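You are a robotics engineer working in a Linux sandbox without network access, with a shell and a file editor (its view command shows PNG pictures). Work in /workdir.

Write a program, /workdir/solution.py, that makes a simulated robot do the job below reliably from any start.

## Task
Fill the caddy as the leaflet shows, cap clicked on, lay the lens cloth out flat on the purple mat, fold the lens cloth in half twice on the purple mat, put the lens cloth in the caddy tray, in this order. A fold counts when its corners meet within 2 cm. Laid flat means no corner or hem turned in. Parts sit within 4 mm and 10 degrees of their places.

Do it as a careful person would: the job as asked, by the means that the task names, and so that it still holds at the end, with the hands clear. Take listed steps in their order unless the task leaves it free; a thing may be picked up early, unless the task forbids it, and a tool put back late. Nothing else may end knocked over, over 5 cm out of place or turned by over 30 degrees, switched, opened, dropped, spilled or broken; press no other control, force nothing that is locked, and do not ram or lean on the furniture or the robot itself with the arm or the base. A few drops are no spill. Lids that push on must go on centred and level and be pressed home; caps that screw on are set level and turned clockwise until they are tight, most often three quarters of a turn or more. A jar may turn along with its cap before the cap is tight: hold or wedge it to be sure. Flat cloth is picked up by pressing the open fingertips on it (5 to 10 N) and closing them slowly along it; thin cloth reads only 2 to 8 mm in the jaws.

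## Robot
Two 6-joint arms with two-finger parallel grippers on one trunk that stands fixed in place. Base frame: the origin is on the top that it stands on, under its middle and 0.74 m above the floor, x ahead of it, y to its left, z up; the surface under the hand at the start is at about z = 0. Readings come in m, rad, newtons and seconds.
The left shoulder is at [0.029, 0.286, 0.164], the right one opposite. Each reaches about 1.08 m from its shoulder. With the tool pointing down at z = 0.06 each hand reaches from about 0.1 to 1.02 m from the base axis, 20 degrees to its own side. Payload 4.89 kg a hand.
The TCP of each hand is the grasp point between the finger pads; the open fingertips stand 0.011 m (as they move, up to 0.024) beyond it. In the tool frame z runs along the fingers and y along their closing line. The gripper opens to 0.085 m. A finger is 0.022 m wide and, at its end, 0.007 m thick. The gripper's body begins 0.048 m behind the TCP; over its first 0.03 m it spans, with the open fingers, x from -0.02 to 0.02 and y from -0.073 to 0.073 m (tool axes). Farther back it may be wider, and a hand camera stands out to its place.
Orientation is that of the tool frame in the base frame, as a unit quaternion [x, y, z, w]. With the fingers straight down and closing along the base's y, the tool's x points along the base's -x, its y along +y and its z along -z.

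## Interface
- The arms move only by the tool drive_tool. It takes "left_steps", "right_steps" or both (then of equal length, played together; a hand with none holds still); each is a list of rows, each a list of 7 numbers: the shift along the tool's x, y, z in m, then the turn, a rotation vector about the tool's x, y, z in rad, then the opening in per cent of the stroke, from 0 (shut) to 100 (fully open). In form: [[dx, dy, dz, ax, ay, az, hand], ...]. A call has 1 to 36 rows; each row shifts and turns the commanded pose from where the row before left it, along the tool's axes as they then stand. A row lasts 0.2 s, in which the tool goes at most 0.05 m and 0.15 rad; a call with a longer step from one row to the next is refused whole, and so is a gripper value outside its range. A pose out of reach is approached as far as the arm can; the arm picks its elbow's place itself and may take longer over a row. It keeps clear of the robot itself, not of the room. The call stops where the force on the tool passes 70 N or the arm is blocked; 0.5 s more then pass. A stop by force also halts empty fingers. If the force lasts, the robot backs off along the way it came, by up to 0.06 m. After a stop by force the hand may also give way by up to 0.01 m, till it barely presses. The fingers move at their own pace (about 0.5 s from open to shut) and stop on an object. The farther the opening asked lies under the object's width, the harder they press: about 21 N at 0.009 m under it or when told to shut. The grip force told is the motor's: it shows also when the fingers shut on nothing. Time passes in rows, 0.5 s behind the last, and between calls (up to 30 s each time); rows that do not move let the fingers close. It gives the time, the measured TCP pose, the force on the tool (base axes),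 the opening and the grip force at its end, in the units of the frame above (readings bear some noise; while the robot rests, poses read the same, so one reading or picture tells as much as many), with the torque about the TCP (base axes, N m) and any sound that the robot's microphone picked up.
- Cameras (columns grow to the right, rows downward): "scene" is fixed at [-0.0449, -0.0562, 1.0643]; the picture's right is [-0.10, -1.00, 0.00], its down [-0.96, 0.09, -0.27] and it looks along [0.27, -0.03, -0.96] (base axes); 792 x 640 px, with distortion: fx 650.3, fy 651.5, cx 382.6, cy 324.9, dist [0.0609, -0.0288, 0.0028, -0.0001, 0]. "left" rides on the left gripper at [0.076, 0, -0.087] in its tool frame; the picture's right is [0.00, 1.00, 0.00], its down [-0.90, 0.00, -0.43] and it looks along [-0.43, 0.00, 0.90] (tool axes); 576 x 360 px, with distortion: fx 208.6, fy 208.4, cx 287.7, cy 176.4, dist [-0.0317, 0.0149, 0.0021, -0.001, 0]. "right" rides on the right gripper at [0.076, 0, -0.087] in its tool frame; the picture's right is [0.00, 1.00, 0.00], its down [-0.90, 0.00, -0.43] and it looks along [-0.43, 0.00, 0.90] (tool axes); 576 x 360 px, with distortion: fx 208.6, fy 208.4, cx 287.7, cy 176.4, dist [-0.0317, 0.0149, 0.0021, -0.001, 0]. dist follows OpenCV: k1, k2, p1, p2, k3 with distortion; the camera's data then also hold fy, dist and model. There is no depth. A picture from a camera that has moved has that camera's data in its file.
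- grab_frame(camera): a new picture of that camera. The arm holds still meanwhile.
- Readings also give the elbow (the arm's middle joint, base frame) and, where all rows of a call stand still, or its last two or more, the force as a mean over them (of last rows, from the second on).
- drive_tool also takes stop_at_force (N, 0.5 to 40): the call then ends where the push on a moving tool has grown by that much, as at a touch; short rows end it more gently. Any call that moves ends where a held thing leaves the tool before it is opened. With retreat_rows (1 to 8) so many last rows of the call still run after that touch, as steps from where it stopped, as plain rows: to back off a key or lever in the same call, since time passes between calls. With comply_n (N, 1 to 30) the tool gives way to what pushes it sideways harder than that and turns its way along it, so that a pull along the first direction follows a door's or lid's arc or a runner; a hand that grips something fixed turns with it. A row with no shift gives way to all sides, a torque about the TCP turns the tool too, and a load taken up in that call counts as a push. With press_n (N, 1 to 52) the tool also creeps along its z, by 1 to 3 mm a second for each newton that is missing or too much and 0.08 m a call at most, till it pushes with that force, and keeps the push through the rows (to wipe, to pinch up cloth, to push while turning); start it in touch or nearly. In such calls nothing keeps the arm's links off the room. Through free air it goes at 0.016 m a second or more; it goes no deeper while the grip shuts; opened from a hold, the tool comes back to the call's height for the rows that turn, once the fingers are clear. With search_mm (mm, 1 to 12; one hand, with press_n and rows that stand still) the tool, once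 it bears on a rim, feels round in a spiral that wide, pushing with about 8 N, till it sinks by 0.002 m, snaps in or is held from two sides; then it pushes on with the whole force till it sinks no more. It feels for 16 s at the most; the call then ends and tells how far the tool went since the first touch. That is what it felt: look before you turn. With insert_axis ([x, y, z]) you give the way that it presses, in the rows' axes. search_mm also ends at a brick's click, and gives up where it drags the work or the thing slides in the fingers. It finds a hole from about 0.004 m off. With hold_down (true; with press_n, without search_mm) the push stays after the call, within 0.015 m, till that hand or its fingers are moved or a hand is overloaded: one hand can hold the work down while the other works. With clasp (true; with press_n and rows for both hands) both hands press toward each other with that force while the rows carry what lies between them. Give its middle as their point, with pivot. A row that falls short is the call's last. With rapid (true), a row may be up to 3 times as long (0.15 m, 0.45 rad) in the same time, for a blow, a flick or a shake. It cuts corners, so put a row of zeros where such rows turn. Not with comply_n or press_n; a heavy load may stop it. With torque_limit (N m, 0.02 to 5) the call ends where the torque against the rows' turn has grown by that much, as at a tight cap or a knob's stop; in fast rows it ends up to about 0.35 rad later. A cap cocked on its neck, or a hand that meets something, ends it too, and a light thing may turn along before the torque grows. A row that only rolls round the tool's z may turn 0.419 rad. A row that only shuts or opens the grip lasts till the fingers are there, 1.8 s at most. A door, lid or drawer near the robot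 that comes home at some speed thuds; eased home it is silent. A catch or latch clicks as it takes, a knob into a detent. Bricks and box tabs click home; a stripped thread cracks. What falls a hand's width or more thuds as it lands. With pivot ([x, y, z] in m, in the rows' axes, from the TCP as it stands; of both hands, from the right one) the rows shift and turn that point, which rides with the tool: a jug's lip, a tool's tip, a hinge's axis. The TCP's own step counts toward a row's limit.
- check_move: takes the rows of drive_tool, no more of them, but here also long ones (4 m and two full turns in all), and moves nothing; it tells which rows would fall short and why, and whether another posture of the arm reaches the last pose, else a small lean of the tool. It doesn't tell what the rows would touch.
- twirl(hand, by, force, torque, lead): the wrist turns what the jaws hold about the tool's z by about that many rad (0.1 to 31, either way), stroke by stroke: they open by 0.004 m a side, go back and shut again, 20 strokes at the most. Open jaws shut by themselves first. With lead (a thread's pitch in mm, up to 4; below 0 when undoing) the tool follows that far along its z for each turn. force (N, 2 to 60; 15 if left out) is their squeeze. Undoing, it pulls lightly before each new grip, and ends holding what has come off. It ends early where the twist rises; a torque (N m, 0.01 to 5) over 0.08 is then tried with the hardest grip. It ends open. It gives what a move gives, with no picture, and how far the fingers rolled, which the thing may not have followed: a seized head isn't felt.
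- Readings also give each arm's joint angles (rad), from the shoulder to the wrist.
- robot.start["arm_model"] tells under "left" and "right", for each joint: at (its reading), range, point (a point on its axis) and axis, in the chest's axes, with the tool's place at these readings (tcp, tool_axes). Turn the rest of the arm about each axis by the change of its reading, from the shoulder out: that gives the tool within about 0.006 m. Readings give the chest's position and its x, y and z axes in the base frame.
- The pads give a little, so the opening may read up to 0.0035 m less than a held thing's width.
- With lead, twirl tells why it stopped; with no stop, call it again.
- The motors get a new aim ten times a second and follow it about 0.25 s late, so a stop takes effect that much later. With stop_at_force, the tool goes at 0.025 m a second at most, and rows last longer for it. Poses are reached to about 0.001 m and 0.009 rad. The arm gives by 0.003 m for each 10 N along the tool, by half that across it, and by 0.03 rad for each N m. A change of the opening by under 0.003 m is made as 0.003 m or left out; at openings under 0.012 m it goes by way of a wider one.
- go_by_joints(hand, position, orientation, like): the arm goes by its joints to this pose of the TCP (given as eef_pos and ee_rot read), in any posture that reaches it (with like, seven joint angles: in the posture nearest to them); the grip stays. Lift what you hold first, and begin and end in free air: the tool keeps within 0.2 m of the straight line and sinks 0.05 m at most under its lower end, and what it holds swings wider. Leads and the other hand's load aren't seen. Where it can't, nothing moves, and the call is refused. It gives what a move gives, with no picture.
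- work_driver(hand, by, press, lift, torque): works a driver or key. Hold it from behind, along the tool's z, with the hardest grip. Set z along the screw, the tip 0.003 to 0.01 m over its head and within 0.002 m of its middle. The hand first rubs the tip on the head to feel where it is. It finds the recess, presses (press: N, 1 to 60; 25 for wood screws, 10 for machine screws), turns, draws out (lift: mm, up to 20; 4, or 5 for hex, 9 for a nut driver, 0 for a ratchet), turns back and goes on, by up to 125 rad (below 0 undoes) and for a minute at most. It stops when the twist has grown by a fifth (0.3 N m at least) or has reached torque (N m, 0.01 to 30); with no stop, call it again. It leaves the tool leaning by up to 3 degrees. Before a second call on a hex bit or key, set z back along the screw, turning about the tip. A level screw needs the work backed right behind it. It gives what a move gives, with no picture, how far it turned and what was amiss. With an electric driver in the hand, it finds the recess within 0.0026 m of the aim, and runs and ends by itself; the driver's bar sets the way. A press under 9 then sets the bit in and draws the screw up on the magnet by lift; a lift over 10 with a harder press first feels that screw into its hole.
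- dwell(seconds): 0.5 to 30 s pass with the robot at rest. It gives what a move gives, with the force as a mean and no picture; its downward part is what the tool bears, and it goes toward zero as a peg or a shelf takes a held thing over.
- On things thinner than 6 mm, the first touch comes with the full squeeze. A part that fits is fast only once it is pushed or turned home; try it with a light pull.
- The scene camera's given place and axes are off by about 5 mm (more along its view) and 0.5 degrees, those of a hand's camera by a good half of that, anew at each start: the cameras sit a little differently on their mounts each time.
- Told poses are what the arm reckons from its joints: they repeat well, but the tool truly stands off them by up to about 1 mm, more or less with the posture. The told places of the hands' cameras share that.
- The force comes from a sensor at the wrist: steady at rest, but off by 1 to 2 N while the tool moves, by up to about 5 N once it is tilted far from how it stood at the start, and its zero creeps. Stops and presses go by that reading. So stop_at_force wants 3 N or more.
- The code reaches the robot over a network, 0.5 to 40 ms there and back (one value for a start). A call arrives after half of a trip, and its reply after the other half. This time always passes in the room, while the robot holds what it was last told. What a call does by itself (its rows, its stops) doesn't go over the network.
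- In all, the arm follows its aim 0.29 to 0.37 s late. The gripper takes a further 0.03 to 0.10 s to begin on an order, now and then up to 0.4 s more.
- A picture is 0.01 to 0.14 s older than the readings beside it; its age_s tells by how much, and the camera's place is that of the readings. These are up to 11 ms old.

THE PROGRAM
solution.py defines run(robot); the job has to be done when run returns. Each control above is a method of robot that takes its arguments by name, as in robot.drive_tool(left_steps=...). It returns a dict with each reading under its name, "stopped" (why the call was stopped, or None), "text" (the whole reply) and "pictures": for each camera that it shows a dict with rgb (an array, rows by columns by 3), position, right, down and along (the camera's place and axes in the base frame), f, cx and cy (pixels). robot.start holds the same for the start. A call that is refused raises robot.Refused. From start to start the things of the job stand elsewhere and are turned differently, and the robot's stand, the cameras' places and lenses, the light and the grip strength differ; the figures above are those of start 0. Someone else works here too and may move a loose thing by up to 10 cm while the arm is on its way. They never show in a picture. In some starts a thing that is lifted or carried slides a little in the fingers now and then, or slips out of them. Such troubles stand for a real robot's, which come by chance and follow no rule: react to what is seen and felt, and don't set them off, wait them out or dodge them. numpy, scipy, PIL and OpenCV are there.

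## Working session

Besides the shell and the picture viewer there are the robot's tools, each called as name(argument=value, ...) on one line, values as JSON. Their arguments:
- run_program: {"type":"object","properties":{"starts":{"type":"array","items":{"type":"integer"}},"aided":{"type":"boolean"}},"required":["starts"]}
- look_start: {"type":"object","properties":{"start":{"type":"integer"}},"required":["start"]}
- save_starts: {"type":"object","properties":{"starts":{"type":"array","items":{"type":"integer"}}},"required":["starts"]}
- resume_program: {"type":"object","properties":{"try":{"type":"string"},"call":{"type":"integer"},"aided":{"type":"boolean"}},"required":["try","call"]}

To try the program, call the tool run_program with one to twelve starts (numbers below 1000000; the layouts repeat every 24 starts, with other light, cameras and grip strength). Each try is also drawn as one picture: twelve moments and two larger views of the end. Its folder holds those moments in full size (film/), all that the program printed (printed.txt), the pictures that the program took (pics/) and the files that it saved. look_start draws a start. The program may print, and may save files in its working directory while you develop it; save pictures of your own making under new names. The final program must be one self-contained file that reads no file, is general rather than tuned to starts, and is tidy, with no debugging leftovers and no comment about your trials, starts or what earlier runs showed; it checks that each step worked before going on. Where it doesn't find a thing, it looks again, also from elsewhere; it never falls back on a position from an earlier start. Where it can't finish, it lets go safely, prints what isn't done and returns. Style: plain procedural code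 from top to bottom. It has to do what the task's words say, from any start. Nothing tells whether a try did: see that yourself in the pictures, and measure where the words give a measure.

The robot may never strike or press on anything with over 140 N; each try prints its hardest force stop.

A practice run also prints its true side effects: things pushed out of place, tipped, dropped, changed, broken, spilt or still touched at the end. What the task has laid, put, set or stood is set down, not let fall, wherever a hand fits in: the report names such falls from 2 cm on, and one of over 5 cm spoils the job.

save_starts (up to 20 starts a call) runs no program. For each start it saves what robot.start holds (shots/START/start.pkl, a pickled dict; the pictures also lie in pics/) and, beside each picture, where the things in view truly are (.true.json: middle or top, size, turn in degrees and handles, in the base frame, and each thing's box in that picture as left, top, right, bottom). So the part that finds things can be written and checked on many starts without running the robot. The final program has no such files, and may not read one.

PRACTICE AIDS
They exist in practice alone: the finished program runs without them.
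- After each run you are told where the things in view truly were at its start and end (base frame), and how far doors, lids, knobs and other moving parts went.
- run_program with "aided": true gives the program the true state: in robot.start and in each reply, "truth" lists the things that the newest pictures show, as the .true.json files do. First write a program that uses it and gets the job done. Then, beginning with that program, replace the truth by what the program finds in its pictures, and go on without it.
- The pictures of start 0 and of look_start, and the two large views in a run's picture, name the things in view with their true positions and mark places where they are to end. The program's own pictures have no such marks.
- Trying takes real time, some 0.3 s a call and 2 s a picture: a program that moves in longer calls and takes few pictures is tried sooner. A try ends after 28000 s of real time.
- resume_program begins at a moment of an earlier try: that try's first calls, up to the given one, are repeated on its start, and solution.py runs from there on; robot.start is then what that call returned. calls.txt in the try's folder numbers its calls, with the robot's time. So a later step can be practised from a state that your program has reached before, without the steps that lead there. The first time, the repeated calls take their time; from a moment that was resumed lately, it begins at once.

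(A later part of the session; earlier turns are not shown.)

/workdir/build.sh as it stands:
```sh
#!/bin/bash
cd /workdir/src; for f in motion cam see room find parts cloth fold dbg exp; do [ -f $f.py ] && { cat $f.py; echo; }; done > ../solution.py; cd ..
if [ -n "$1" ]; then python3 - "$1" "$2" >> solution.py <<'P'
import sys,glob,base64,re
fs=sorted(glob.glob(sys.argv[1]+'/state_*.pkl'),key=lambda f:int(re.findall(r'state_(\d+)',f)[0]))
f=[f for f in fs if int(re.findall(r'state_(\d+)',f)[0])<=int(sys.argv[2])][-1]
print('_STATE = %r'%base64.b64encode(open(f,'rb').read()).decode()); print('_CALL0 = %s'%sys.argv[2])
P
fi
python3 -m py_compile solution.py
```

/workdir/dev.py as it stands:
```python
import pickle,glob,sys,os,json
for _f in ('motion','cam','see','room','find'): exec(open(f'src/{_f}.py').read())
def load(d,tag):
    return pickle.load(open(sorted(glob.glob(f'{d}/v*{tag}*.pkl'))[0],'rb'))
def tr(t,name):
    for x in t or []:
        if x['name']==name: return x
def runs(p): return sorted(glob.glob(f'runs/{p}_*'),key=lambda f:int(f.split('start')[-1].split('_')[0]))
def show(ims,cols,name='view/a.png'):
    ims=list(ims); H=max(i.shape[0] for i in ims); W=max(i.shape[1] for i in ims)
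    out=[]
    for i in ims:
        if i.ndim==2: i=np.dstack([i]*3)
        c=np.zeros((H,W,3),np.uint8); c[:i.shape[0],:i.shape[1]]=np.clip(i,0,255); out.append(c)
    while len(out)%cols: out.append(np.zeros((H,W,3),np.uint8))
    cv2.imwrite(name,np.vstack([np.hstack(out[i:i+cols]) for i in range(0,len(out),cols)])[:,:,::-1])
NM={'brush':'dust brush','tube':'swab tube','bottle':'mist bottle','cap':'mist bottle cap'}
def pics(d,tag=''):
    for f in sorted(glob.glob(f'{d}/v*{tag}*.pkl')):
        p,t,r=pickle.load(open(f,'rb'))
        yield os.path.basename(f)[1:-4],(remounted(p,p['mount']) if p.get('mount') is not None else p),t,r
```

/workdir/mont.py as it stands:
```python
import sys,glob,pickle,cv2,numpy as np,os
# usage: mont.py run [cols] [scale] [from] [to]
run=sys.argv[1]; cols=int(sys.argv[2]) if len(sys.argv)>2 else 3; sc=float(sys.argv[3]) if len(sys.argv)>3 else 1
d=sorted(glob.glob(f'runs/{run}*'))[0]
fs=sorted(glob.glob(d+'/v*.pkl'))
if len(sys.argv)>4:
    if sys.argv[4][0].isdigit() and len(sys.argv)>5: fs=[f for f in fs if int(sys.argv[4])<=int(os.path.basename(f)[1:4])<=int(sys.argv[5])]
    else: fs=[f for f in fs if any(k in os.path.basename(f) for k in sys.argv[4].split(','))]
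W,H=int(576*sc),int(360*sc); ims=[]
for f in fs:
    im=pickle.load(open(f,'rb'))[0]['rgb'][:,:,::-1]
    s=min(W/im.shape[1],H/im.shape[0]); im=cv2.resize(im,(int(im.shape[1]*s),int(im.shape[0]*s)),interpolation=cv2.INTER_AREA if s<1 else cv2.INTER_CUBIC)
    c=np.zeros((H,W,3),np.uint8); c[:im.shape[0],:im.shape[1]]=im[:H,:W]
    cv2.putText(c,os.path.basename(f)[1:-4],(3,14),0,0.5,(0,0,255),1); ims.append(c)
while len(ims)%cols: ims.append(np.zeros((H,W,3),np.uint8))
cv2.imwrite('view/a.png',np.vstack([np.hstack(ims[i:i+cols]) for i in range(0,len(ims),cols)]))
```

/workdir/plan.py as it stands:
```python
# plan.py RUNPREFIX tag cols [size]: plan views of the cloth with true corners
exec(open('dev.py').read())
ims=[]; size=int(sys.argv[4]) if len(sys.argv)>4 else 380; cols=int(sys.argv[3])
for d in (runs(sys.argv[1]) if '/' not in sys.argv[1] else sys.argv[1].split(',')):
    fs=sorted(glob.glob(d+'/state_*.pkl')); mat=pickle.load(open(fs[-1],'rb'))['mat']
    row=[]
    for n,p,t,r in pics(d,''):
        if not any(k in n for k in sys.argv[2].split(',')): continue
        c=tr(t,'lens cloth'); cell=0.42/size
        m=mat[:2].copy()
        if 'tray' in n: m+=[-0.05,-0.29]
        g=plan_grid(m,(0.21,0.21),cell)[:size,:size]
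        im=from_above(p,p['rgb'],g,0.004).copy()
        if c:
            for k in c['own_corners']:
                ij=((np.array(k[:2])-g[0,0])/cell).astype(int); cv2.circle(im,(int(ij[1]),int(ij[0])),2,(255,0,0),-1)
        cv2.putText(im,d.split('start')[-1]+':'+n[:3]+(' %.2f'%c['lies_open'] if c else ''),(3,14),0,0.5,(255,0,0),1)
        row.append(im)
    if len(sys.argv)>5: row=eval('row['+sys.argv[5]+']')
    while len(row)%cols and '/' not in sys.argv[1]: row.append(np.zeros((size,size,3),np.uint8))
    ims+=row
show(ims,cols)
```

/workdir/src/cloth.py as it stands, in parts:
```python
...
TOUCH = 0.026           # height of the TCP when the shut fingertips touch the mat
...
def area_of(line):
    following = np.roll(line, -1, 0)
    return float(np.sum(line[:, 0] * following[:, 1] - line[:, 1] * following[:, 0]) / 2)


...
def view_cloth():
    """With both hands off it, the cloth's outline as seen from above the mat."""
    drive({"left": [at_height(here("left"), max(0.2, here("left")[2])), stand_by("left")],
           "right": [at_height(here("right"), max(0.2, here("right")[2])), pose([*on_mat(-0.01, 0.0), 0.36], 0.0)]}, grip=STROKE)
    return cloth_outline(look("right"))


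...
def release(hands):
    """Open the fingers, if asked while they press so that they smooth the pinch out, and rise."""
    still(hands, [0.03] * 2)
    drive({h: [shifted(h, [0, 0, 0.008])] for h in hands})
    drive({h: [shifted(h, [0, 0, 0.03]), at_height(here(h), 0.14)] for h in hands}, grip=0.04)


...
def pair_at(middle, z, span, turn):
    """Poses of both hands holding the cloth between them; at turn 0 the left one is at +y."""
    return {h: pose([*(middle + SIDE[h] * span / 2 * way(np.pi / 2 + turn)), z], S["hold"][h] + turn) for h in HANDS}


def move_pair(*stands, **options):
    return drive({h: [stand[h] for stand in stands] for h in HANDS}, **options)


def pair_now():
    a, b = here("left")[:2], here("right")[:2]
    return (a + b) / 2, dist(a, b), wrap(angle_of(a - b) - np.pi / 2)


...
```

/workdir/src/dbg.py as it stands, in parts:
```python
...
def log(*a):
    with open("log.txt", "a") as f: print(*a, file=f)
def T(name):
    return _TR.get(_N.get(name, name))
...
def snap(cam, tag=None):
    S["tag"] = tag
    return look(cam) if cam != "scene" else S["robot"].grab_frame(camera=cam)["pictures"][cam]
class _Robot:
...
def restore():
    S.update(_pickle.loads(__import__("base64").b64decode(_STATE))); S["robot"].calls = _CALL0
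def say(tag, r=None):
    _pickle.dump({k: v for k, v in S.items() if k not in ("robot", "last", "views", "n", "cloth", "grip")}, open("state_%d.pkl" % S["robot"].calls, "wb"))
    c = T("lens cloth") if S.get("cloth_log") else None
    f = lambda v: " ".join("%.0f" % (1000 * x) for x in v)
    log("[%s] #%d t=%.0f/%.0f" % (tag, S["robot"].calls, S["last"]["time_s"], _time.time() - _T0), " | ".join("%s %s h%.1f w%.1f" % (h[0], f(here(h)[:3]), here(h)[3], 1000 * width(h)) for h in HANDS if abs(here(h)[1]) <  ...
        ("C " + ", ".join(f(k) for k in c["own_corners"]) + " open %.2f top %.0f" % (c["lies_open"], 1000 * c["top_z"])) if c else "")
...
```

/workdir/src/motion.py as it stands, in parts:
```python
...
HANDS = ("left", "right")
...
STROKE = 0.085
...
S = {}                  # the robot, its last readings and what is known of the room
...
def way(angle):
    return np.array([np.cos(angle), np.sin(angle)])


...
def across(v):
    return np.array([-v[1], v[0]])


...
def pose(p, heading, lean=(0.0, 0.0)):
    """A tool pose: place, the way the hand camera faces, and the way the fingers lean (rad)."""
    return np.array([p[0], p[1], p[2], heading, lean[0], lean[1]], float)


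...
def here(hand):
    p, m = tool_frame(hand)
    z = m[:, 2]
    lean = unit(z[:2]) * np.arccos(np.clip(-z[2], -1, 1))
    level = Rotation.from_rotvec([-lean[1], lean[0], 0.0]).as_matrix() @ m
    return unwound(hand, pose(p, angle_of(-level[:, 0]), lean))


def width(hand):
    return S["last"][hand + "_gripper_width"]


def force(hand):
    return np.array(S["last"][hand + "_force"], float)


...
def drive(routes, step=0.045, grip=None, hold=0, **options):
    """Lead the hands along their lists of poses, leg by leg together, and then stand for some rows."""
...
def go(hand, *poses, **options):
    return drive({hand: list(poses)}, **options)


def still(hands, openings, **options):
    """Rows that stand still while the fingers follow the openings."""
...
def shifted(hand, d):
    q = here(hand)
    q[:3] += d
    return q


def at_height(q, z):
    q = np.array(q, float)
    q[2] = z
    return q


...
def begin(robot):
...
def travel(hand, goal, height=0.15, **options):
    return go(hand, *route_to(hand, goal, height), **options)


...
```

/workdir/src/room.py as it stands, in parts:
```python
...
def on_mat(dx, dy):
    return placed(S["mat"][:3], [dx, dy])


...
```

View /workdir/view/a.png

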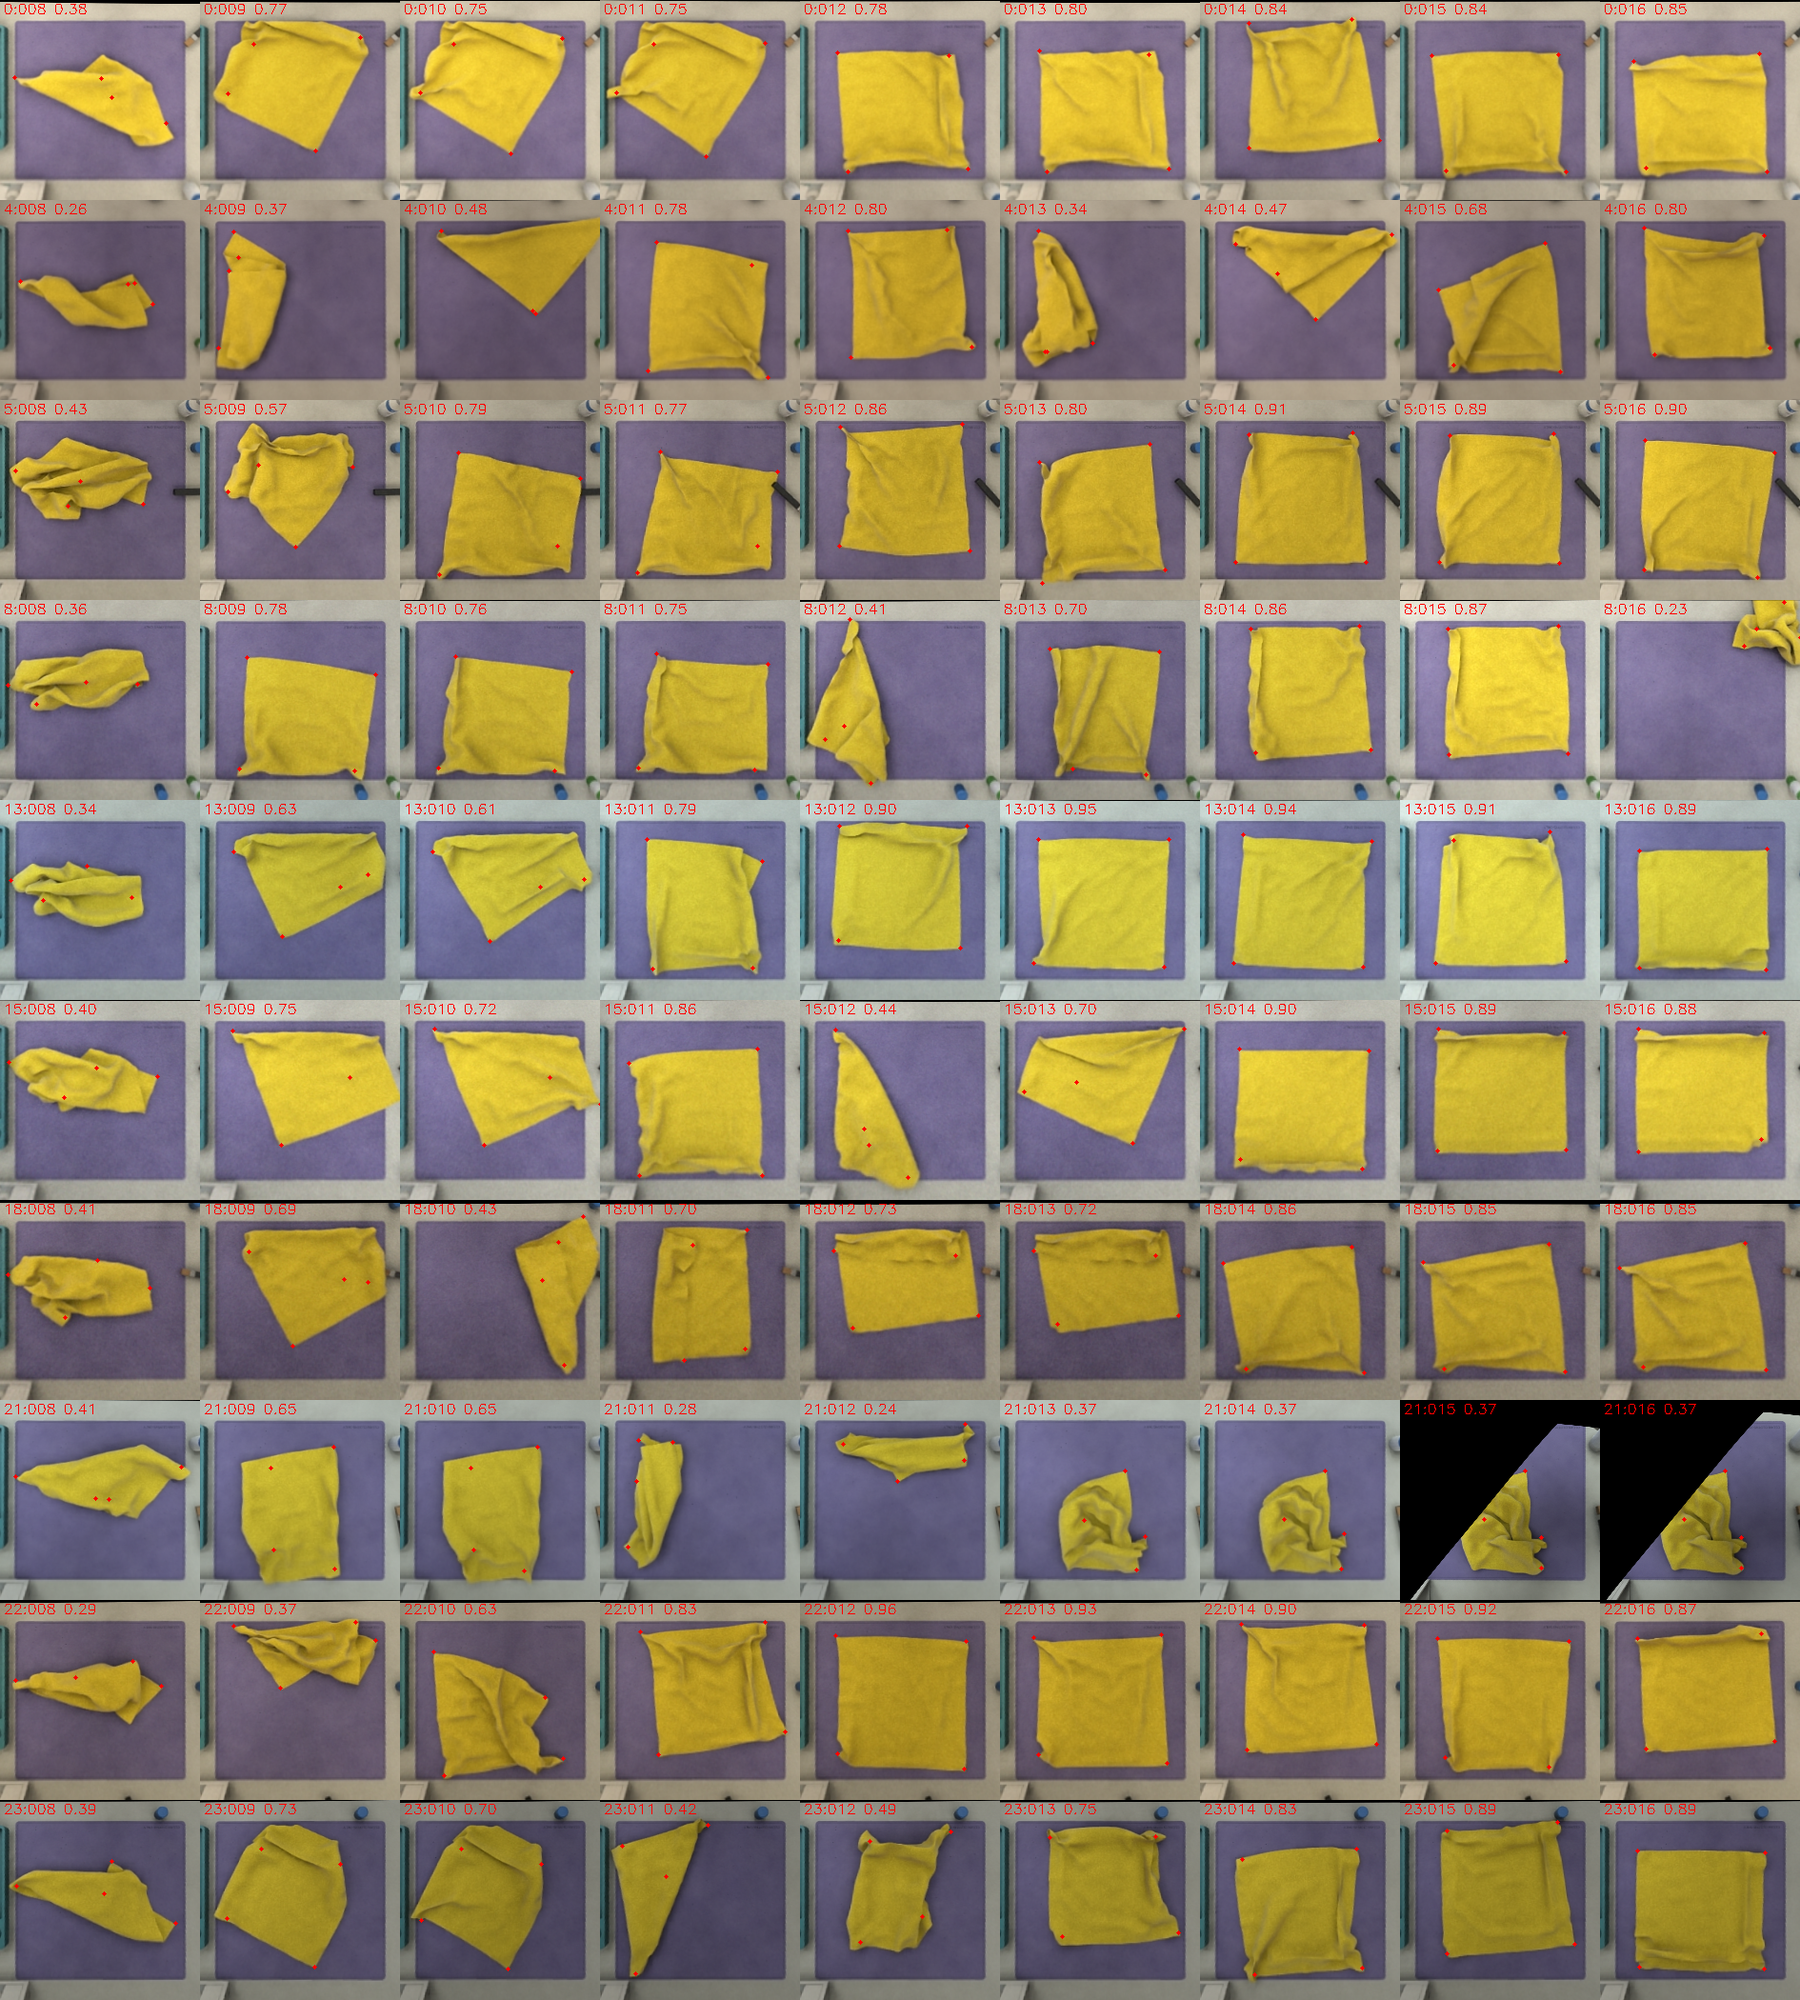

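```bash
cd /workdir; for s in 4 8 15 21; do echo == $s; grep -E "^option|^\[pinch|^\[taut|^span|STOP" runs/021_start$s/log.txt | sed -E 's/ C .*//; s/t=[0-9]+\/[0-9]+ //; s/stopped in row ([0-9]+).*/row\1/; s/\[\(\[.*0\.026, [-0-9.]*\], ([0-9.]*)\)\]/op \1/' | cut -c1-120 | awk '{printf "%s%s", (/^option/?"\n":" ; "), $0}' | sed -E 's/\[pinch\] #([0-9]+) l [-0-9 ]*h[-0-9.]* w([0-9.]*) \| r [-0-9 ]*h[-0-9.]* w([0-9.]*)/P\1:\2\/\3/g; s/\[taut\] #([0-9]+) l [-0-9 ]*h[-0-9.]* w([0-9.]*) \| r [-0-9 ]*h[-0-9.]* w([0-9.]*)/T\1:\2\/\3/g; s/  +/ /g'; echo; done
```

```text
== 4
 ; [pinch] #22 r 151 191 48 h3.4 w2.9 
option 8.4 False [ 0.297 -0.207] [0.378 0.053] 0.041 op 0.032 ; P37:4.3/0.0 ; #41 t=74 STOP row2 ; P41:4.3/0.0 ; P45:4.8/1.9 ; T47:0.0/1.9 row5 ; span 0.193 [0.4 0.5 0.5] [ 0.3 -0.1 -0.6]
option 3.3 False [ 0.193 -0.177] [ 0.461 -0.211] 0.016 op 0.032 ; P59:2.4/0.0 ; P63:2.4/2.4 ; T65:2.4/1.9 row22 ; span 0.368 [ 0.6 -1.6 0.5] [ 0.5 2.4 -0.1]
option 4.4 False [0.354 0.036] [0.155 0.2 ] 0.005 op 0.032 ; P78:0.0/1.9 ; P82:3.6/1.9 ; T84:3.1/1.7 row4 ; span 0.191 [ 0. -1.9 -0.3] [ 0.1 1.3 -0.5]
option 3.5 False [0.255 0.098] [ 0.212 -0.127] 0.009 op 0.032 ; P97:1.9/2.4 ; T99:1.9/1.9 row4 ; span 0.189 [ 0.6 -2.2 0.3] [-0.2 2.4 -0.3]
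option 3.3 True [ 0.192 -0.145] [ 0.447 -0.135] 0.006 op 0.022 ; P112:1.7/0.0 ; P116:1.7/2.9 ; #117 t=237 STOP row15 ; T118:0.0/2.9 ; span 0.393 [ 0.3 -0.1 -0.3] [ 0. 0.3 -0.3]
option 4.7 False [ 0.197 -0.144] [ 0.464 -0.174] 0.032 op 0.032 ; P130:2.4/2.9 ; T132:2.4/2.9 row14 ; span 0.302 [ 0. -0.1 -0.1] [ 0.3 1.8 -0.9]
option 3.7 False [ 0.209 -0.178] [ 0.366 -0.005] 0.008 op 0.032 ; P145:1.9/7.9 ; T147:1.9/3.6 row5 ; span 0.212 [ 0.5 -2.2 0.1] [ 0.6 3.3 -0.5]
option 3.0 False [0.215 0.054] [ 0.312 -0.164] 0.007 op 0.032 ; P160:0.5/1.9 ; P164:2.4/1.9 ; T166:2.4/1.9 row6 ; span 0.216 [ 0.5 -0.4 0. ] [ 0.1 0.9 -0.4]
option 3.8 False [ 0.441 -0.136] [0.438 0.105] 0.009 op 0.032 ; P179:2.4/1.9 ; T181:2.4/0.0 row4 ; span 0.206 [ 0.7 0.6 -0.1] [0.3 0.5 0. ]
== 8
 ; [pinch] #22 r 123 230 47 h2.9 w4.3 
option 6.6 False [ 0.391 -0.131] [0.332 0.109] 0.031 op 0.032 ; P37:3.7/2.5 ; T39:3.7/2.5 row7 ; span 0.221 [ 0.1 -1.4 -0.3] [-0.1 1.2 -0.1]
option 2.2 True [0.331 0.163] [ 0.294 -0.097] 0.009 op 0.022 ; P52:0.0/0.0 ; P56:0.0/2.8 ; #60 t=113 STOP row2 ; P60:0.0/2.8 
option 2.9 False [0.323 0.154] [ 0.295 -0.075] 0.005 op 0.032 ; P71:0.0/2.5 ; P75:0.0/2.5 ; P79:0.0/2.5 
option 3.7 False [0.308 0.147] [ 0.293 -0.076] 0.005 op 0.032 ; P90:0.0/2.8 ; P94:1.9/2.8 ; T96:0.0/2.8 row6 ; span 0.203 [0.3 0.4 0.1] [-0.6 0.1 -0.5]
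option 8.3 False [ 0.463 -0.182] [ 0.555 -0.057] 0.018 op 0.032 ; P108:2.5/2.5 ; T110:1.9/2.5 row9 ; span 0.169 [ 0.2 -2. -0.6] [ 0.1 2.6 -0.1]
option 5.0 False [0.281 0.13 ] [ 0.275 -0.09 ] 0.012 op 0.032 ; P123:0.0/2.8 ; P127:0.0/2.8 ; P131:1.9/2.8 ; T133:1.9/2.8 row5 ; span 0.178 [ 0.5 -1.9 -0.3] [-0.2 2.5 0. ]
option 2.9 False [ 0.502 -0.075] [0.481 0.155] 0.003 op 0.032 ; P146:1.2/0.0 ; P150:1.2/0.3 ; #154 t=306 STOP row2 ; P154:1.2/0.0 
option 2.5 False [ 0.497 -0.091] [0.48 0.147] 0.004 op 0.032 ; P165:2.8/0.9 ; T167:2.8/0.3 row5 ; span 0.217 [ 0.4 -2.5 -0.2] [-0.1 2.6 -0.2] ; #168 t=327 STOP row4
option 10.5 False [0.257 0.248] [0.17 0.123] 0.047 op 0.032 ; P179:2.5/1.9 ; T181:2.5/1.9 row11 ; span 0.166 [ 0.2 -2.2 -0.7] [0.4 2.4 0.4]
== 15
 ; [pinch] #22 r 154 140 48 h2.7 w4.0 
option 8.0 False [0.334 0.023] [ 0.301 -0.28 ] 0.045 op 0.032 ; P37:0.0/2.4 ; P41:2.0/2.4 ; T43:2.0/2.4 row9 ; span 0.296 [ 0.3 -2.1 -0.5] [0.5 2.9 0.1]
option 1.7 True [ 0.47 -0.129] [0.376 0.119] 0.007 op 0.016 ; P56:2.8/0.0 ; P60:2.8/0.0 ; P64:2.8/0.0 
option 3.3 False [ 0.47 -0.124] [0.383 0.113] 0.015 op 0.032 ; P75:2.8/0.0 ; #79 t=158 STOP row2 ; P79:2.8/0.0 ; P83:2.8/2.0 ; T85:2.8/2.0 row4 ; span 0.208 [ 0.7 -1.7 -0.8] [ 0.1 2. -0.2]
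option 2.1 False [0.277 0.025] [ 0.306 -0.238] 0.015 op 0.032 ; #98 t=192 STOP row2 ; P98:0.0/2.0 ; P102:1.6/2.0 ; T104:0.0/2.0 row6 ; span 0.249 [ 0.3 -0.1 -0.6] [-0.1 0.7 -0.2]
option 9.1 False [ 0.241 -0.229] [ 0.518 -0.21 ] 0.012 op 0.032 ; P116:3.2/2.4 ; T118:3.2/2.0 row9 ; span 0.276 [ 0.8 -1.3 -0.5] [0. 2.1 0.5]
option 2.4 True [ 0.361 -0.26 ] [ 0.466 -0.026] 0.007 op 0.022 ; P131:0.0/0.0 ; P135:2.8/0.0 ; P139:2.8/2.4 ; T141:2.8/2.4 row5 ; span 0.226 [ 0.6 0. -0.4] [-0.4 0.7 0.5]
option 1.2 True [0.279 0.047] [ 0.28 -0.215] 0.003 op 0.016 ; P154:0.0/0.0 ; P158:0.0/0.0 ; P162:2.8/2.8 ; T164:2.8/2.8 row6 ; span 0.240 [ 0.1 0.1 -0.5] [0. 0.4 0.1]
option 1.6 True [ 0.485 -0.22 ] [0.48 0.043] 0.007 op 0.022 ; P179:0.0/0.0 ; #183 t=371 STOP row2 ; P183:0.0/0.0 ; P187:1.6/0.0 
option 3.0 False [ 0.487 -0.216] [0.463 0.045] 0.017 op 0.032 ; P198:2.0/0.0 ; P202:2.0/0.0 ; P206:2.0/2.0 ; T208:2.0/2.0 row4 ; span 0.220 [ 0.4 -2.1 -0.7] [-0.2 2.8 0.2]
== 21
 ; [pinch] #22 r 97 238 48 h2.7 w2.4 
option 11.3 False [0.41 0.085] [0.323 0.196] 0.016 op 0.032 ; P37:3.8/0.0 ; P41:3.8/0.0 ; P45:3.8/2.1 ; T47:3.8/2.1 row5 ; span 0.115 [0. 0.6 0. ] [-0.1 0.3 -0.6]
option 3.1 True [0.532 0.09 ] [0.269 0.078] 0.009 op 0.022 ; #60 t=116 STOP row2 ; P60:0.0/0.0 ; P64:0.0/2.4 ; P68:0.0/2.4 
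option 3.8 False [0.544 0.07 ] [0.271 0.088] 0.016 op 0.032 ; P79:0.0/2.1 ; P83:1.8/2.1 ; #84 t=160 STOP row12 ; T85:0.0/2.1 ; span 0.393 [0.9 0.1 0.2] [ 0.2 0.4 -0.2]
option 5.6 False [ 0.246 -0.109] [ 0.515 -0.114] 0.029 op 0.032 ; P97:6.6/1.8 ; T99:4.6/1.8 row7 ; span 0.240 [ 0.6 -2.2 0.4] [-0.5 2. -0.5]
option 8.1 False [0.335 0.009] [0.304 0.146] 0.009 op 0.032 ; P112:2.8/1.8 ; T114:2.4/1.8 row3 ; span 0.104 [-0.4 -1.7 -0.6] [ 0.1 2. -0.2]
option 7.5 False [0.524 0.085] [0.324 0.063] 0.027 op 0.032 ; P127:0.0/2.1 ; P131:0.0/2.1 ; P135:0.0/2.1 
option 7.4 False [0.522 0.093] [0.324 0.063] 0.019 op 0.032 ; P146:0.0/3.5 ; P150:0.0/3.5 ; P154:0.0/3.5 
option 7.3 False [0.519 0.1 ] [0.321 0.063] 0.016 None
option 7.9 False [0.321 0.063] [ 0.456 -0.069] 0.015 None
option 8.9 False [0.321 0.063] [ 0.523 -0.045] 0.053 None
option 10.9 False [0.471 0.106] [0.321 0.063] 0.026 None
option 21.5 False [ 0.456 -0.069] [0.519 0.1 ] 0.055 None
option 7.4 False [0.52 0.099] [0.322 0.064] 0.016 None
option 8.7 False [0.322 0.064] [ 0.446 -0.069] 0.020 None
option 9.5 False [0.322 0.064] [ 0.523 -0.045] 0.058 None
option 10.9 False [0.471 0.106] [0.322 0.064] 0.026 None
option 11.0 False [0.52 0.099] [0.329 0.028] 0.037 None
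```

```bash
cd /workdir
cat > src/exp.py <<'E'


def try_pinch(hand, xy, heading, opening, push, stepsize):
    q = pose([*xy, TOUCH], heading)
    travel(hand, at_height(q, 0.05), 0.06, grip=opening)
    go(hand, at_height(q, TOUCH + 0.006))
    still([hand], [opening] * 4, press_n=push)
    c0 = np.array(T("lens cloth")["own_corners"])[:, :2]
    z0, f0 = here(hand)[2], force(hand)[2]
    rows = list(np.arange(opening - stepsize, 0.0115, -stepsize)) + [0.0, 0.0]
    still([hand], rows, press_n=push)
    z1, w1, f1 = here(hand)[2], width(hand), force(hand)[2]
    c1 = np.array(T("lens cloth")["own_corners"])[:, :2]
    go(hand, at_height(here(hand), 0.04), hold=1, step=0.01)
    log("try", xy, heading, "op", opening, "N", push, "step", stepsize, "z %.1f %.1f f %.1f %.1f w %.1f -> %.1f ridge %.0f" % (1000 * z0, 1000 * z1, f0, f1, 1000 * w1, 1000 * width(hand), 1000 * (T("lens cloth")["top_z"] - here(hand)[2] + 0.024)), np.round(1000 * (c1 - c0) @ across(way(heading))))
    go(hand, at_height(here(hand), TOUCH + 0.004), step=0.01)
    still([hand], [0.0] * 2, press_n=push)
    still([hand], [opening + 0.015] * 2, press_n=push)
    go(hand, at_height(here(hand), 0.05))


def run(robot):
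    begin(_Robot(robot)); restore()
    try:
        view_cloth()
        try_pinch("right", (0.495, -0.17), 0.0, 0.03, 6, 0.1)
        try_pinch("right", (0.495, -0.085), 0.0, 0.03, 6, 0.004)
        try_pinch("right", (0.495, 0.0), 0.0, 0.03, 12, 0.1)
        try_pinch("right", (0.41, 0.04), -1.57, 0.045, 6, 0.1)
        try_pinch("right", (0.33, 0.04), -1.57, 0.045, 6, 0.004)
        try_pinch("right", (0.41, -0.21), -1.57, 0.045, 3, 0.1)
        try_pinch("right", (0.33, -0.21), -1.57, 0.045, 12, 0.1)
        try_pinch("right", (0.40, -0.085), -1.57, 0.02, 6, 0.004)
        view_cloth(); say("view")
    except Trouble as e:
        print("TROUBLE", e)
    say("end")
E
./build.sh runs/015_start3 186
```

```text
(no output)
```

resume_program(try="runs/015_start3", call=186, aided=true)

```text
start 3: the program ran to its end; ended at 423 s after 76 calls; force stops 2, the hardest at 70 N; side effects: none; picture: runs/022_start3/film.png
truly, at the start (base frame, m): dust brush middle [0.438, 0.175, 0.007], turned -121.0 degrees; swab tube middle [0.224, 0.145, 0.036], turned 155.0 degrees; mist bottle middle [0.3, 0.14, 0.05], turned 97.0 degrees; mist bottle cap middle [0.162, 0.276, 0.013], turned -120.0 degrees; lens cloth middle [0.086, 0.16, 0.017], its own corners [[0.177, 0.115, 0.001], [0.164, 0.2, 0.015], [0.027, 0.153, 0.001], [0.049, 0.06, 0.001]], 26% lying open; purple mat top [0.38, -0.09, 0.002], turned -90.0 degrees; caddy tray top [0.322, -0.382, 0.004], turned -90.0 degrees; leaflet middle [0.645, -0.45, 0.133], turned -90.0 degrees; cleaning caddy middle [0.35, -0.382, 0.01], turned -90.0 degrees; thumb nut middle [0.485, 0.39, 0.009], turned -90.0 degrees; top pad middle [0.42, 0.365, 0.006], turned -90.0 degrees; thumb nut middle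 [0.485, 0.442, 0.009], turned -90.0 degrees
truly, at the end (base frame, m): dust brush middle [0.445, -0.383, 0.022], turned -90.0 degrees; swab tube middle [0.445, -0.457, 0.04], turned 112.0 degrees; mist bottle middle [0.445, -0.308, 0.054], turned 37.0 degrees; mist bottle cap middle [0.445, -0.308, 0.094], turned 171.0 degrees; lens cloth middle [0.375, -0.088, 0.005], its own corners [[0.279, -0.218, 0.003], [0.266, 0.047, 0.005], [0.51, 0.039, 0.003], [0.489, -0.231, 0.006]], 84% lying open; purple mat top [0.38, -0.09, 0.002], turned -90.0 degrees; caddy tray top [0.322, -0.382, 0.004], turned -90.0 degrees; top pad middle [0.42, 0.365, 0.006], turned -90.0 degrees; thumb nut middle [0.485, 0.39, 0.009], turned -90.0 degrees; thumb nut middle [0.485, 0.442, 0.009], turned -90.0 degrees; pressure plate middle [0.295, 0.38, 0.02], turned -90.0 degrees; thumb nut middle [0.485, 0.494, 0.009], turned -90.0 degrees; new screen middle [0.42, 0.508, 0.01], turned -90.0 degrees; thumb nut middle [0.485, 0.546, 0.009], turned -90.0 degrees; leaflet middle [0.637, 0.58, 0.133], turned -90.0 degrees; press base middle [0.3, 0.58, 0.035], turned -90.0 degrees
```

```bash
cd /workdir; cut -c1-230 runs/022_start3/log.txt; python3 plan.py 022 view_cloth 2 450
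```

```text
try (0.495, -0.17) 0.0 op 0.03 N 6 step 0.1 z 26.7 27.5 f 7.9 5.1 w 2.6 -> 2.6 ridge 13 [ -1.   0. -14.   9.]
try (0.495, -0.085) 0.0 op 0.03 N 6 step 0.004 z 26.4 27.7 f 10.0 4.8 w 2.3 -> 2.3 ridge 14 [  0.   0. -15.   0.]
try (0.495, 0.0) 0.0 op 0.03 N 12 step 0.1 z 26.3 27.2 f 12.9 11.7 w 5.3 -> 2.3 ridge 17 [ 0.  0. -8.  0.]
try (0.41, 0.04) -1.57 op 0.045 N 6 step 0.1 z 25.0 27.1 f 5.8 6.1 w 2.3 -> 2.3 ridge 13 [  0.  -1. -16.   0.]
try (0.33, 0.04) -1.57 op 0.045 N 6 step 0.004 z 24.8 27.2 f 6.6 5.7 w 4.0 -> 2.3 ridge 12 [0. 3. 2. 0.]
try (0.41, -0.21) -1.57 op 0.045 N 3 step 0.1 z 28.7 27.7 f 0.1 0.3 w 0.0 -> 0.0 ridge 6 [ 0. -1.  0.  0.]
  #246 t=402 STOP stopped in row 1 (right hand): the force on the tool passed its limit at 70 N (the readings are from after the stop); the commanded pose is now the measured one []
try (0.33, -0.21) -1.57 op 0.045 N 12 step 0.1 z 24.8 29.3 f 14.0 2.0 w 2.3 -> 2.3 ridge 12 [  2.   0.   0. -12.]
  #249 t=405 STOP stopped in row 2 (right hand): the force on the tool passed its limit at 70 N (the readings are from after the stop); the commanded pose is now the measured one []
try (0.4, -0.085) -1.57 op 0.02 N 6 step 0.004 z 27.0 26.7 f 7.7 8.5 w 0.0 -> 0.0 ridge 7 [0. 0. 0. 0.]
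[view] #262 t=423/272 l 460 288 300 h-1.6 w84.8 | r 370 -92 359 h0.0 w84.8  C 279 -218 3, 266 47 5, 510 39 3, 489 -231 6 open 0.84 top 21
[end] #262 t=423/272 l 460 288 300 h-1.6 w84.8 | r 370 -92 359 h0.0 w84.8  C 279 -218 3, 266 47 5, 510 39 3, 489 -231 6 open 0.84 top 21
```

View /workdir/view/a.png

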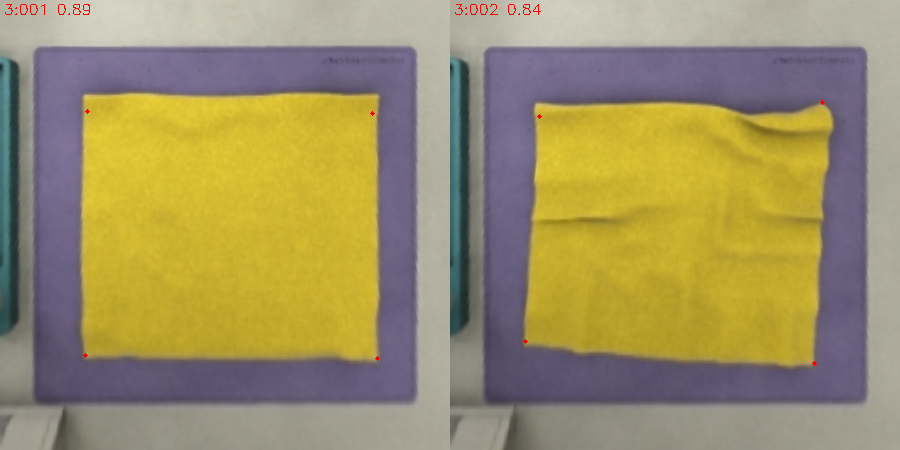

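```bash
cd /workdir
cat > src/exp.py <<'E'


def pinch2(goals, opening):
    hands = list(goals)
    drive({h: [at_height(here(h), max(0.14, here(h)[2])), at_height(q, 0.12), at_height(q, TOUCH + 0.006)] for h, q in goals.items()}, grip=opening)
    still(hands, [opening] * 5, press_n=6)
    log("press", [(round(1000 * here(h)[2], 1), force(h)[2]) for h in hands])
    still(hands, [0.0] * 2, press_n=6)
    drive({h: [at_height(here(h), 0.045)] for h in hands}, hold=1); say("pinch")


def run(robot):
    begin(_Robot(robot)); restore()
    try:
        view_cloth()
        pinch2({"left": pose([0.384, 0.038, TOUCH], -1.54), "right": pose([0.391, -0.209, TOUCH], -1.54)}, 0.031)
        middle, span, turn = pair_now()
        S["hold"] = {h: here(h)[3] - turn for h in HANDS}
        move_pair(pair_at(middle, 0.17, span, turn), pair_at(on_mat(0.09, 0.01), 0.17, span, 0.0), step=0.02, hold=2); say("hang")
        move_pair(pair_at(on_mat(0.09, 0.01), 0.15, span, 0.0), pair_at(on_mat(-0.04, 0.01), 0.05, span, 0.0), pair_at(on_mat(-0.06, 0.01), TOUCH + 0.004, span, 0.0), step=0.015); say("laid")
        release(HANDS)
        line = view_cloth(); say("view"); log("area %.4f" % area_of(line), line.min(0), line.max(0))
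        mid = line.mean(0)
        for k in range(2):
            q = pose([line[:, 0].min() + 0.045, mid[1], TOUCH], 0.0)
            travel("right", at_height(q, TOUCH + 0.012), 0.1, grip=0.04)
            still(["right"], [0.04] * 6, press_n=4); say("press")
            go("right", shifted("right", [-0.008, 0, 0]), step=0.004, press_n=4); say("slid")
            go("right", at_height(here("right"), 0.1)); say("up")
            travel("right", pose([line[:, 0].max() - 0.03, mid[1], 0.1], 3.14, (-0.3, 0)), 0.1, grip=STROKE); snap("right", "close")
            line = view_cloth(); say("view"); log("area %.4f" % area_of(line), line.min(0), line.max(0))
    except Trouble as e:
        print("TROUBLE", e)
    say("end")
E
./build.sh runs/016_start3 194
```

```text
(no output)
```

resume_program(try="runs/016_start3", call=194, aided=true)

```text
start 3: the program ran to its end; ended at 383 s after 29 calls; force stops 0; side effects: none; picture: runs/023_start3/film.png
truly, at the start (base frame, m): dust brush middle [0.438, 0.175, 0.007], turned -121.0 degrees; swab tube middle [0.224, 0.145, 0.036], turned 155.0 degrees; mist bottle middle [0.3, 0.14, 0.05], turned 97.0 degrees; mist bottle cap middle [0.162, 0.276, 0.013], turned -120.0 degrees; lens cloth middle [0.086, 0.16, 0.017], its own corners [[0.177, 0.115, 0.001], [0.164, 0.2, 0.015], [0.027, 0.153, 0.001], [0.049, 0.06, 0.001]], 26% lying open; purple mat top [0.38, -0.09, 0.002], turned -90.0 degrees; caddy tray top [0.322, -0.382, 0.004], turned -90.0 degrees; leaflet middle [0.645, -0.45, 0.133], turned -90.0 degrees; cleaning caddy middle [0.35, -0.382, 0.01], turned -90.0 degrees; thumb nut middle [0.485, 0.39, 0.009], turned -90.0 degrees; top pad middle [0.42, 0.365, 0.006], turned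 -90.0 degrees; thumb nut middle [0.485, 0.442, 0.009], turned -90.0 degrees
truly, at the end (base frame, m): dust brush middle [0.445, -0.383, 0.022], turned -90.0 degrees; swab tube middle [0.445, -0.457, 0.04], turned 112.0 degrees; mist bottle middle [0.445, -0.308, 0.054], turned 37.0 degrees; mist bottle cap middle [0.445, -0.308, 0.094], turned 171.0 degrees; lens cloth middle [0.385, -0.088, 0.005], its own corners [[0.282, -0.226, 0.003], [0.271, 0.045, 0.004], [0.517, 0.053, 0.004], [0.521, -0.222, 0.006]], 90% lying open; purple mat top [0.38, -0.09, 0.002], turned -90.0 degrees; caddy tray top [0.322, -0.382, 0.004], turned -90.0 degrees; top pad middle [0.42, 0.365, 0.006], turned -90.0 degrees; thumb nut middle [0.485, 0.39, 0.009], turned -90.0 degrees; thumb nut middle [0.485, 0.442, 0.009], turned -90.0 degrees; pressure plate middle [0.295, 0.38, 0.02], turned -90.0 degrees; thumb nut middle [0.485, 0.494, 0.009], turned -90.0 degrees; new screen middle [0.42, 0.508, 0.01], turned -90.0 degrees; thumb nut middle [0.485, 0.546, 0.009], turned -90.0 degrees; leaflet middle [0.637, 0.58, 0.133], turned -90.0 degrees; press base middle [0.3, 0.58, 0.035], turned -90.0 degrees
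```

```bash
cd /workdir; cut -c1-230 runs/023_start3/log.txt; python3 mont.py 023_start3 3 1
```

```text
press [(np.float64(27.1), np.float64(7.3)), (np.float64(26.7), np.float64(7.9))]
  #200 t=333 STOP stopped in row 2 (left hand): the held thing left the tool; the commanded pose is now the measured one []
[pinch] #200 t=333/47 l 385 38 43 h-1.5 w0.0 | r 390 -207 42 h-1.5 w0.0  C 282 -226 3, 271 45 4, 517 53 4, 521 -222 6 open 0.90 top 26
[hang] #201 t=336/51 l 471 42 170 h-1.6 w0.0 | r 471 -204 169 h-1.6 w0.0  C 282 -226 3, 271 45 4, 517 53 4, 521 -222 6 open 0.90 top 26
[laid] #202 t=340/56 l 321 41 30 h-1.6 w0.0 | r 321 -203 29 h-1.6 w0.0  C 282 -226 3, 271 45 4, 517 53 4, 521 -222 6 open 0.90 top 26
[view] #207 t=347/69 l 461 289 299 h-1.6 w85.1 | r 372 -92 360 h-0.0 w84.8  C 282 -226 3, 271 45 4, 517 53 4, 521 -222 6 open 0.90 top 26
area 0.0647 [ 0.27450001 -0.22793324] [0.52048197 0.04985386]
[press] #209 t=352/74 l 461 288 299 h-1.6 w85.1 | r 318 -89 30 h-0.0 w39.6  C 282 -226 3, 271 45 4, 517 53 4, 521 -222 6 open 0.90 top 26
[slid] #210 t=353/77 l 461 288 299 h-1.6 w85.1 | r 311 -89 26 h-0.0 w39.6  C 282 -226 3, 271 45 4, 517 53 4, 521 -222 6 open 0.90 top 26
[up] #211 t=354/79 l 461 288 299 h-1.6 w85.1 | r 310 -89 99 h-0.0 w39.6  C 282 -226 3, 271 45 4, 517 53 4, 521 -222 6 open 0.90 top 26
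[view] #215 t=365/93 l 461 289 302 h-1.6 w85.1 | r 371 -91 360 h-0.0 w85.1  C 282 -226 3, 271 45 4, 517 53 4, 521 -222 6 open 0.90 top 26
area 0.0647 [ 0.27350001 -0.22809123] [0.51870665 0.04983783]
[press] #217 t=370/100 l 461 289 302 h-1.6 w85.1 | r 318 -89 29 h0.0 w39.9  C 282 -226 3, 271 45 4, 517 53 4, 521 -222 6 open 0.90 top 26
[slid] #218 t=371/103 l 461 289 302 h-1.6 w85.1 | r 310 -88 26 h0.0 w39.9  C 282 -226 3, 271 45 4, 517 53 4, 521 -222 6 open 0.90 top 26
[up] #219 t=372/106 l 461 288 302 h-1.6 w85.1 | r 309 -89 99 h0.0 w39.9  C 282 -226 3, 271 45 4, 517 53 4, 521 -222 6 open 0.90 top 26
[view] #223 t=383/121 l 461 289 299 h-1.6 w85.1 | r 371 -91 360 h-0.0 w85.1  C 282 -226 3, 271 45 4, 517 53 4, 521 -222 6 open 0.90 top 26
area 0.0647 [ 0.27350001 -0.22832282] [0.51850001 0.05046588]
[end] #223 t=383/121 l 461 289 299 h-1.6 w85.1 | r 371 -91 360 h-0.0 w85.1  C 282 -226 3, 271 45 4, 517 53 4, 521 -222 6 open 0.90 top 26
```

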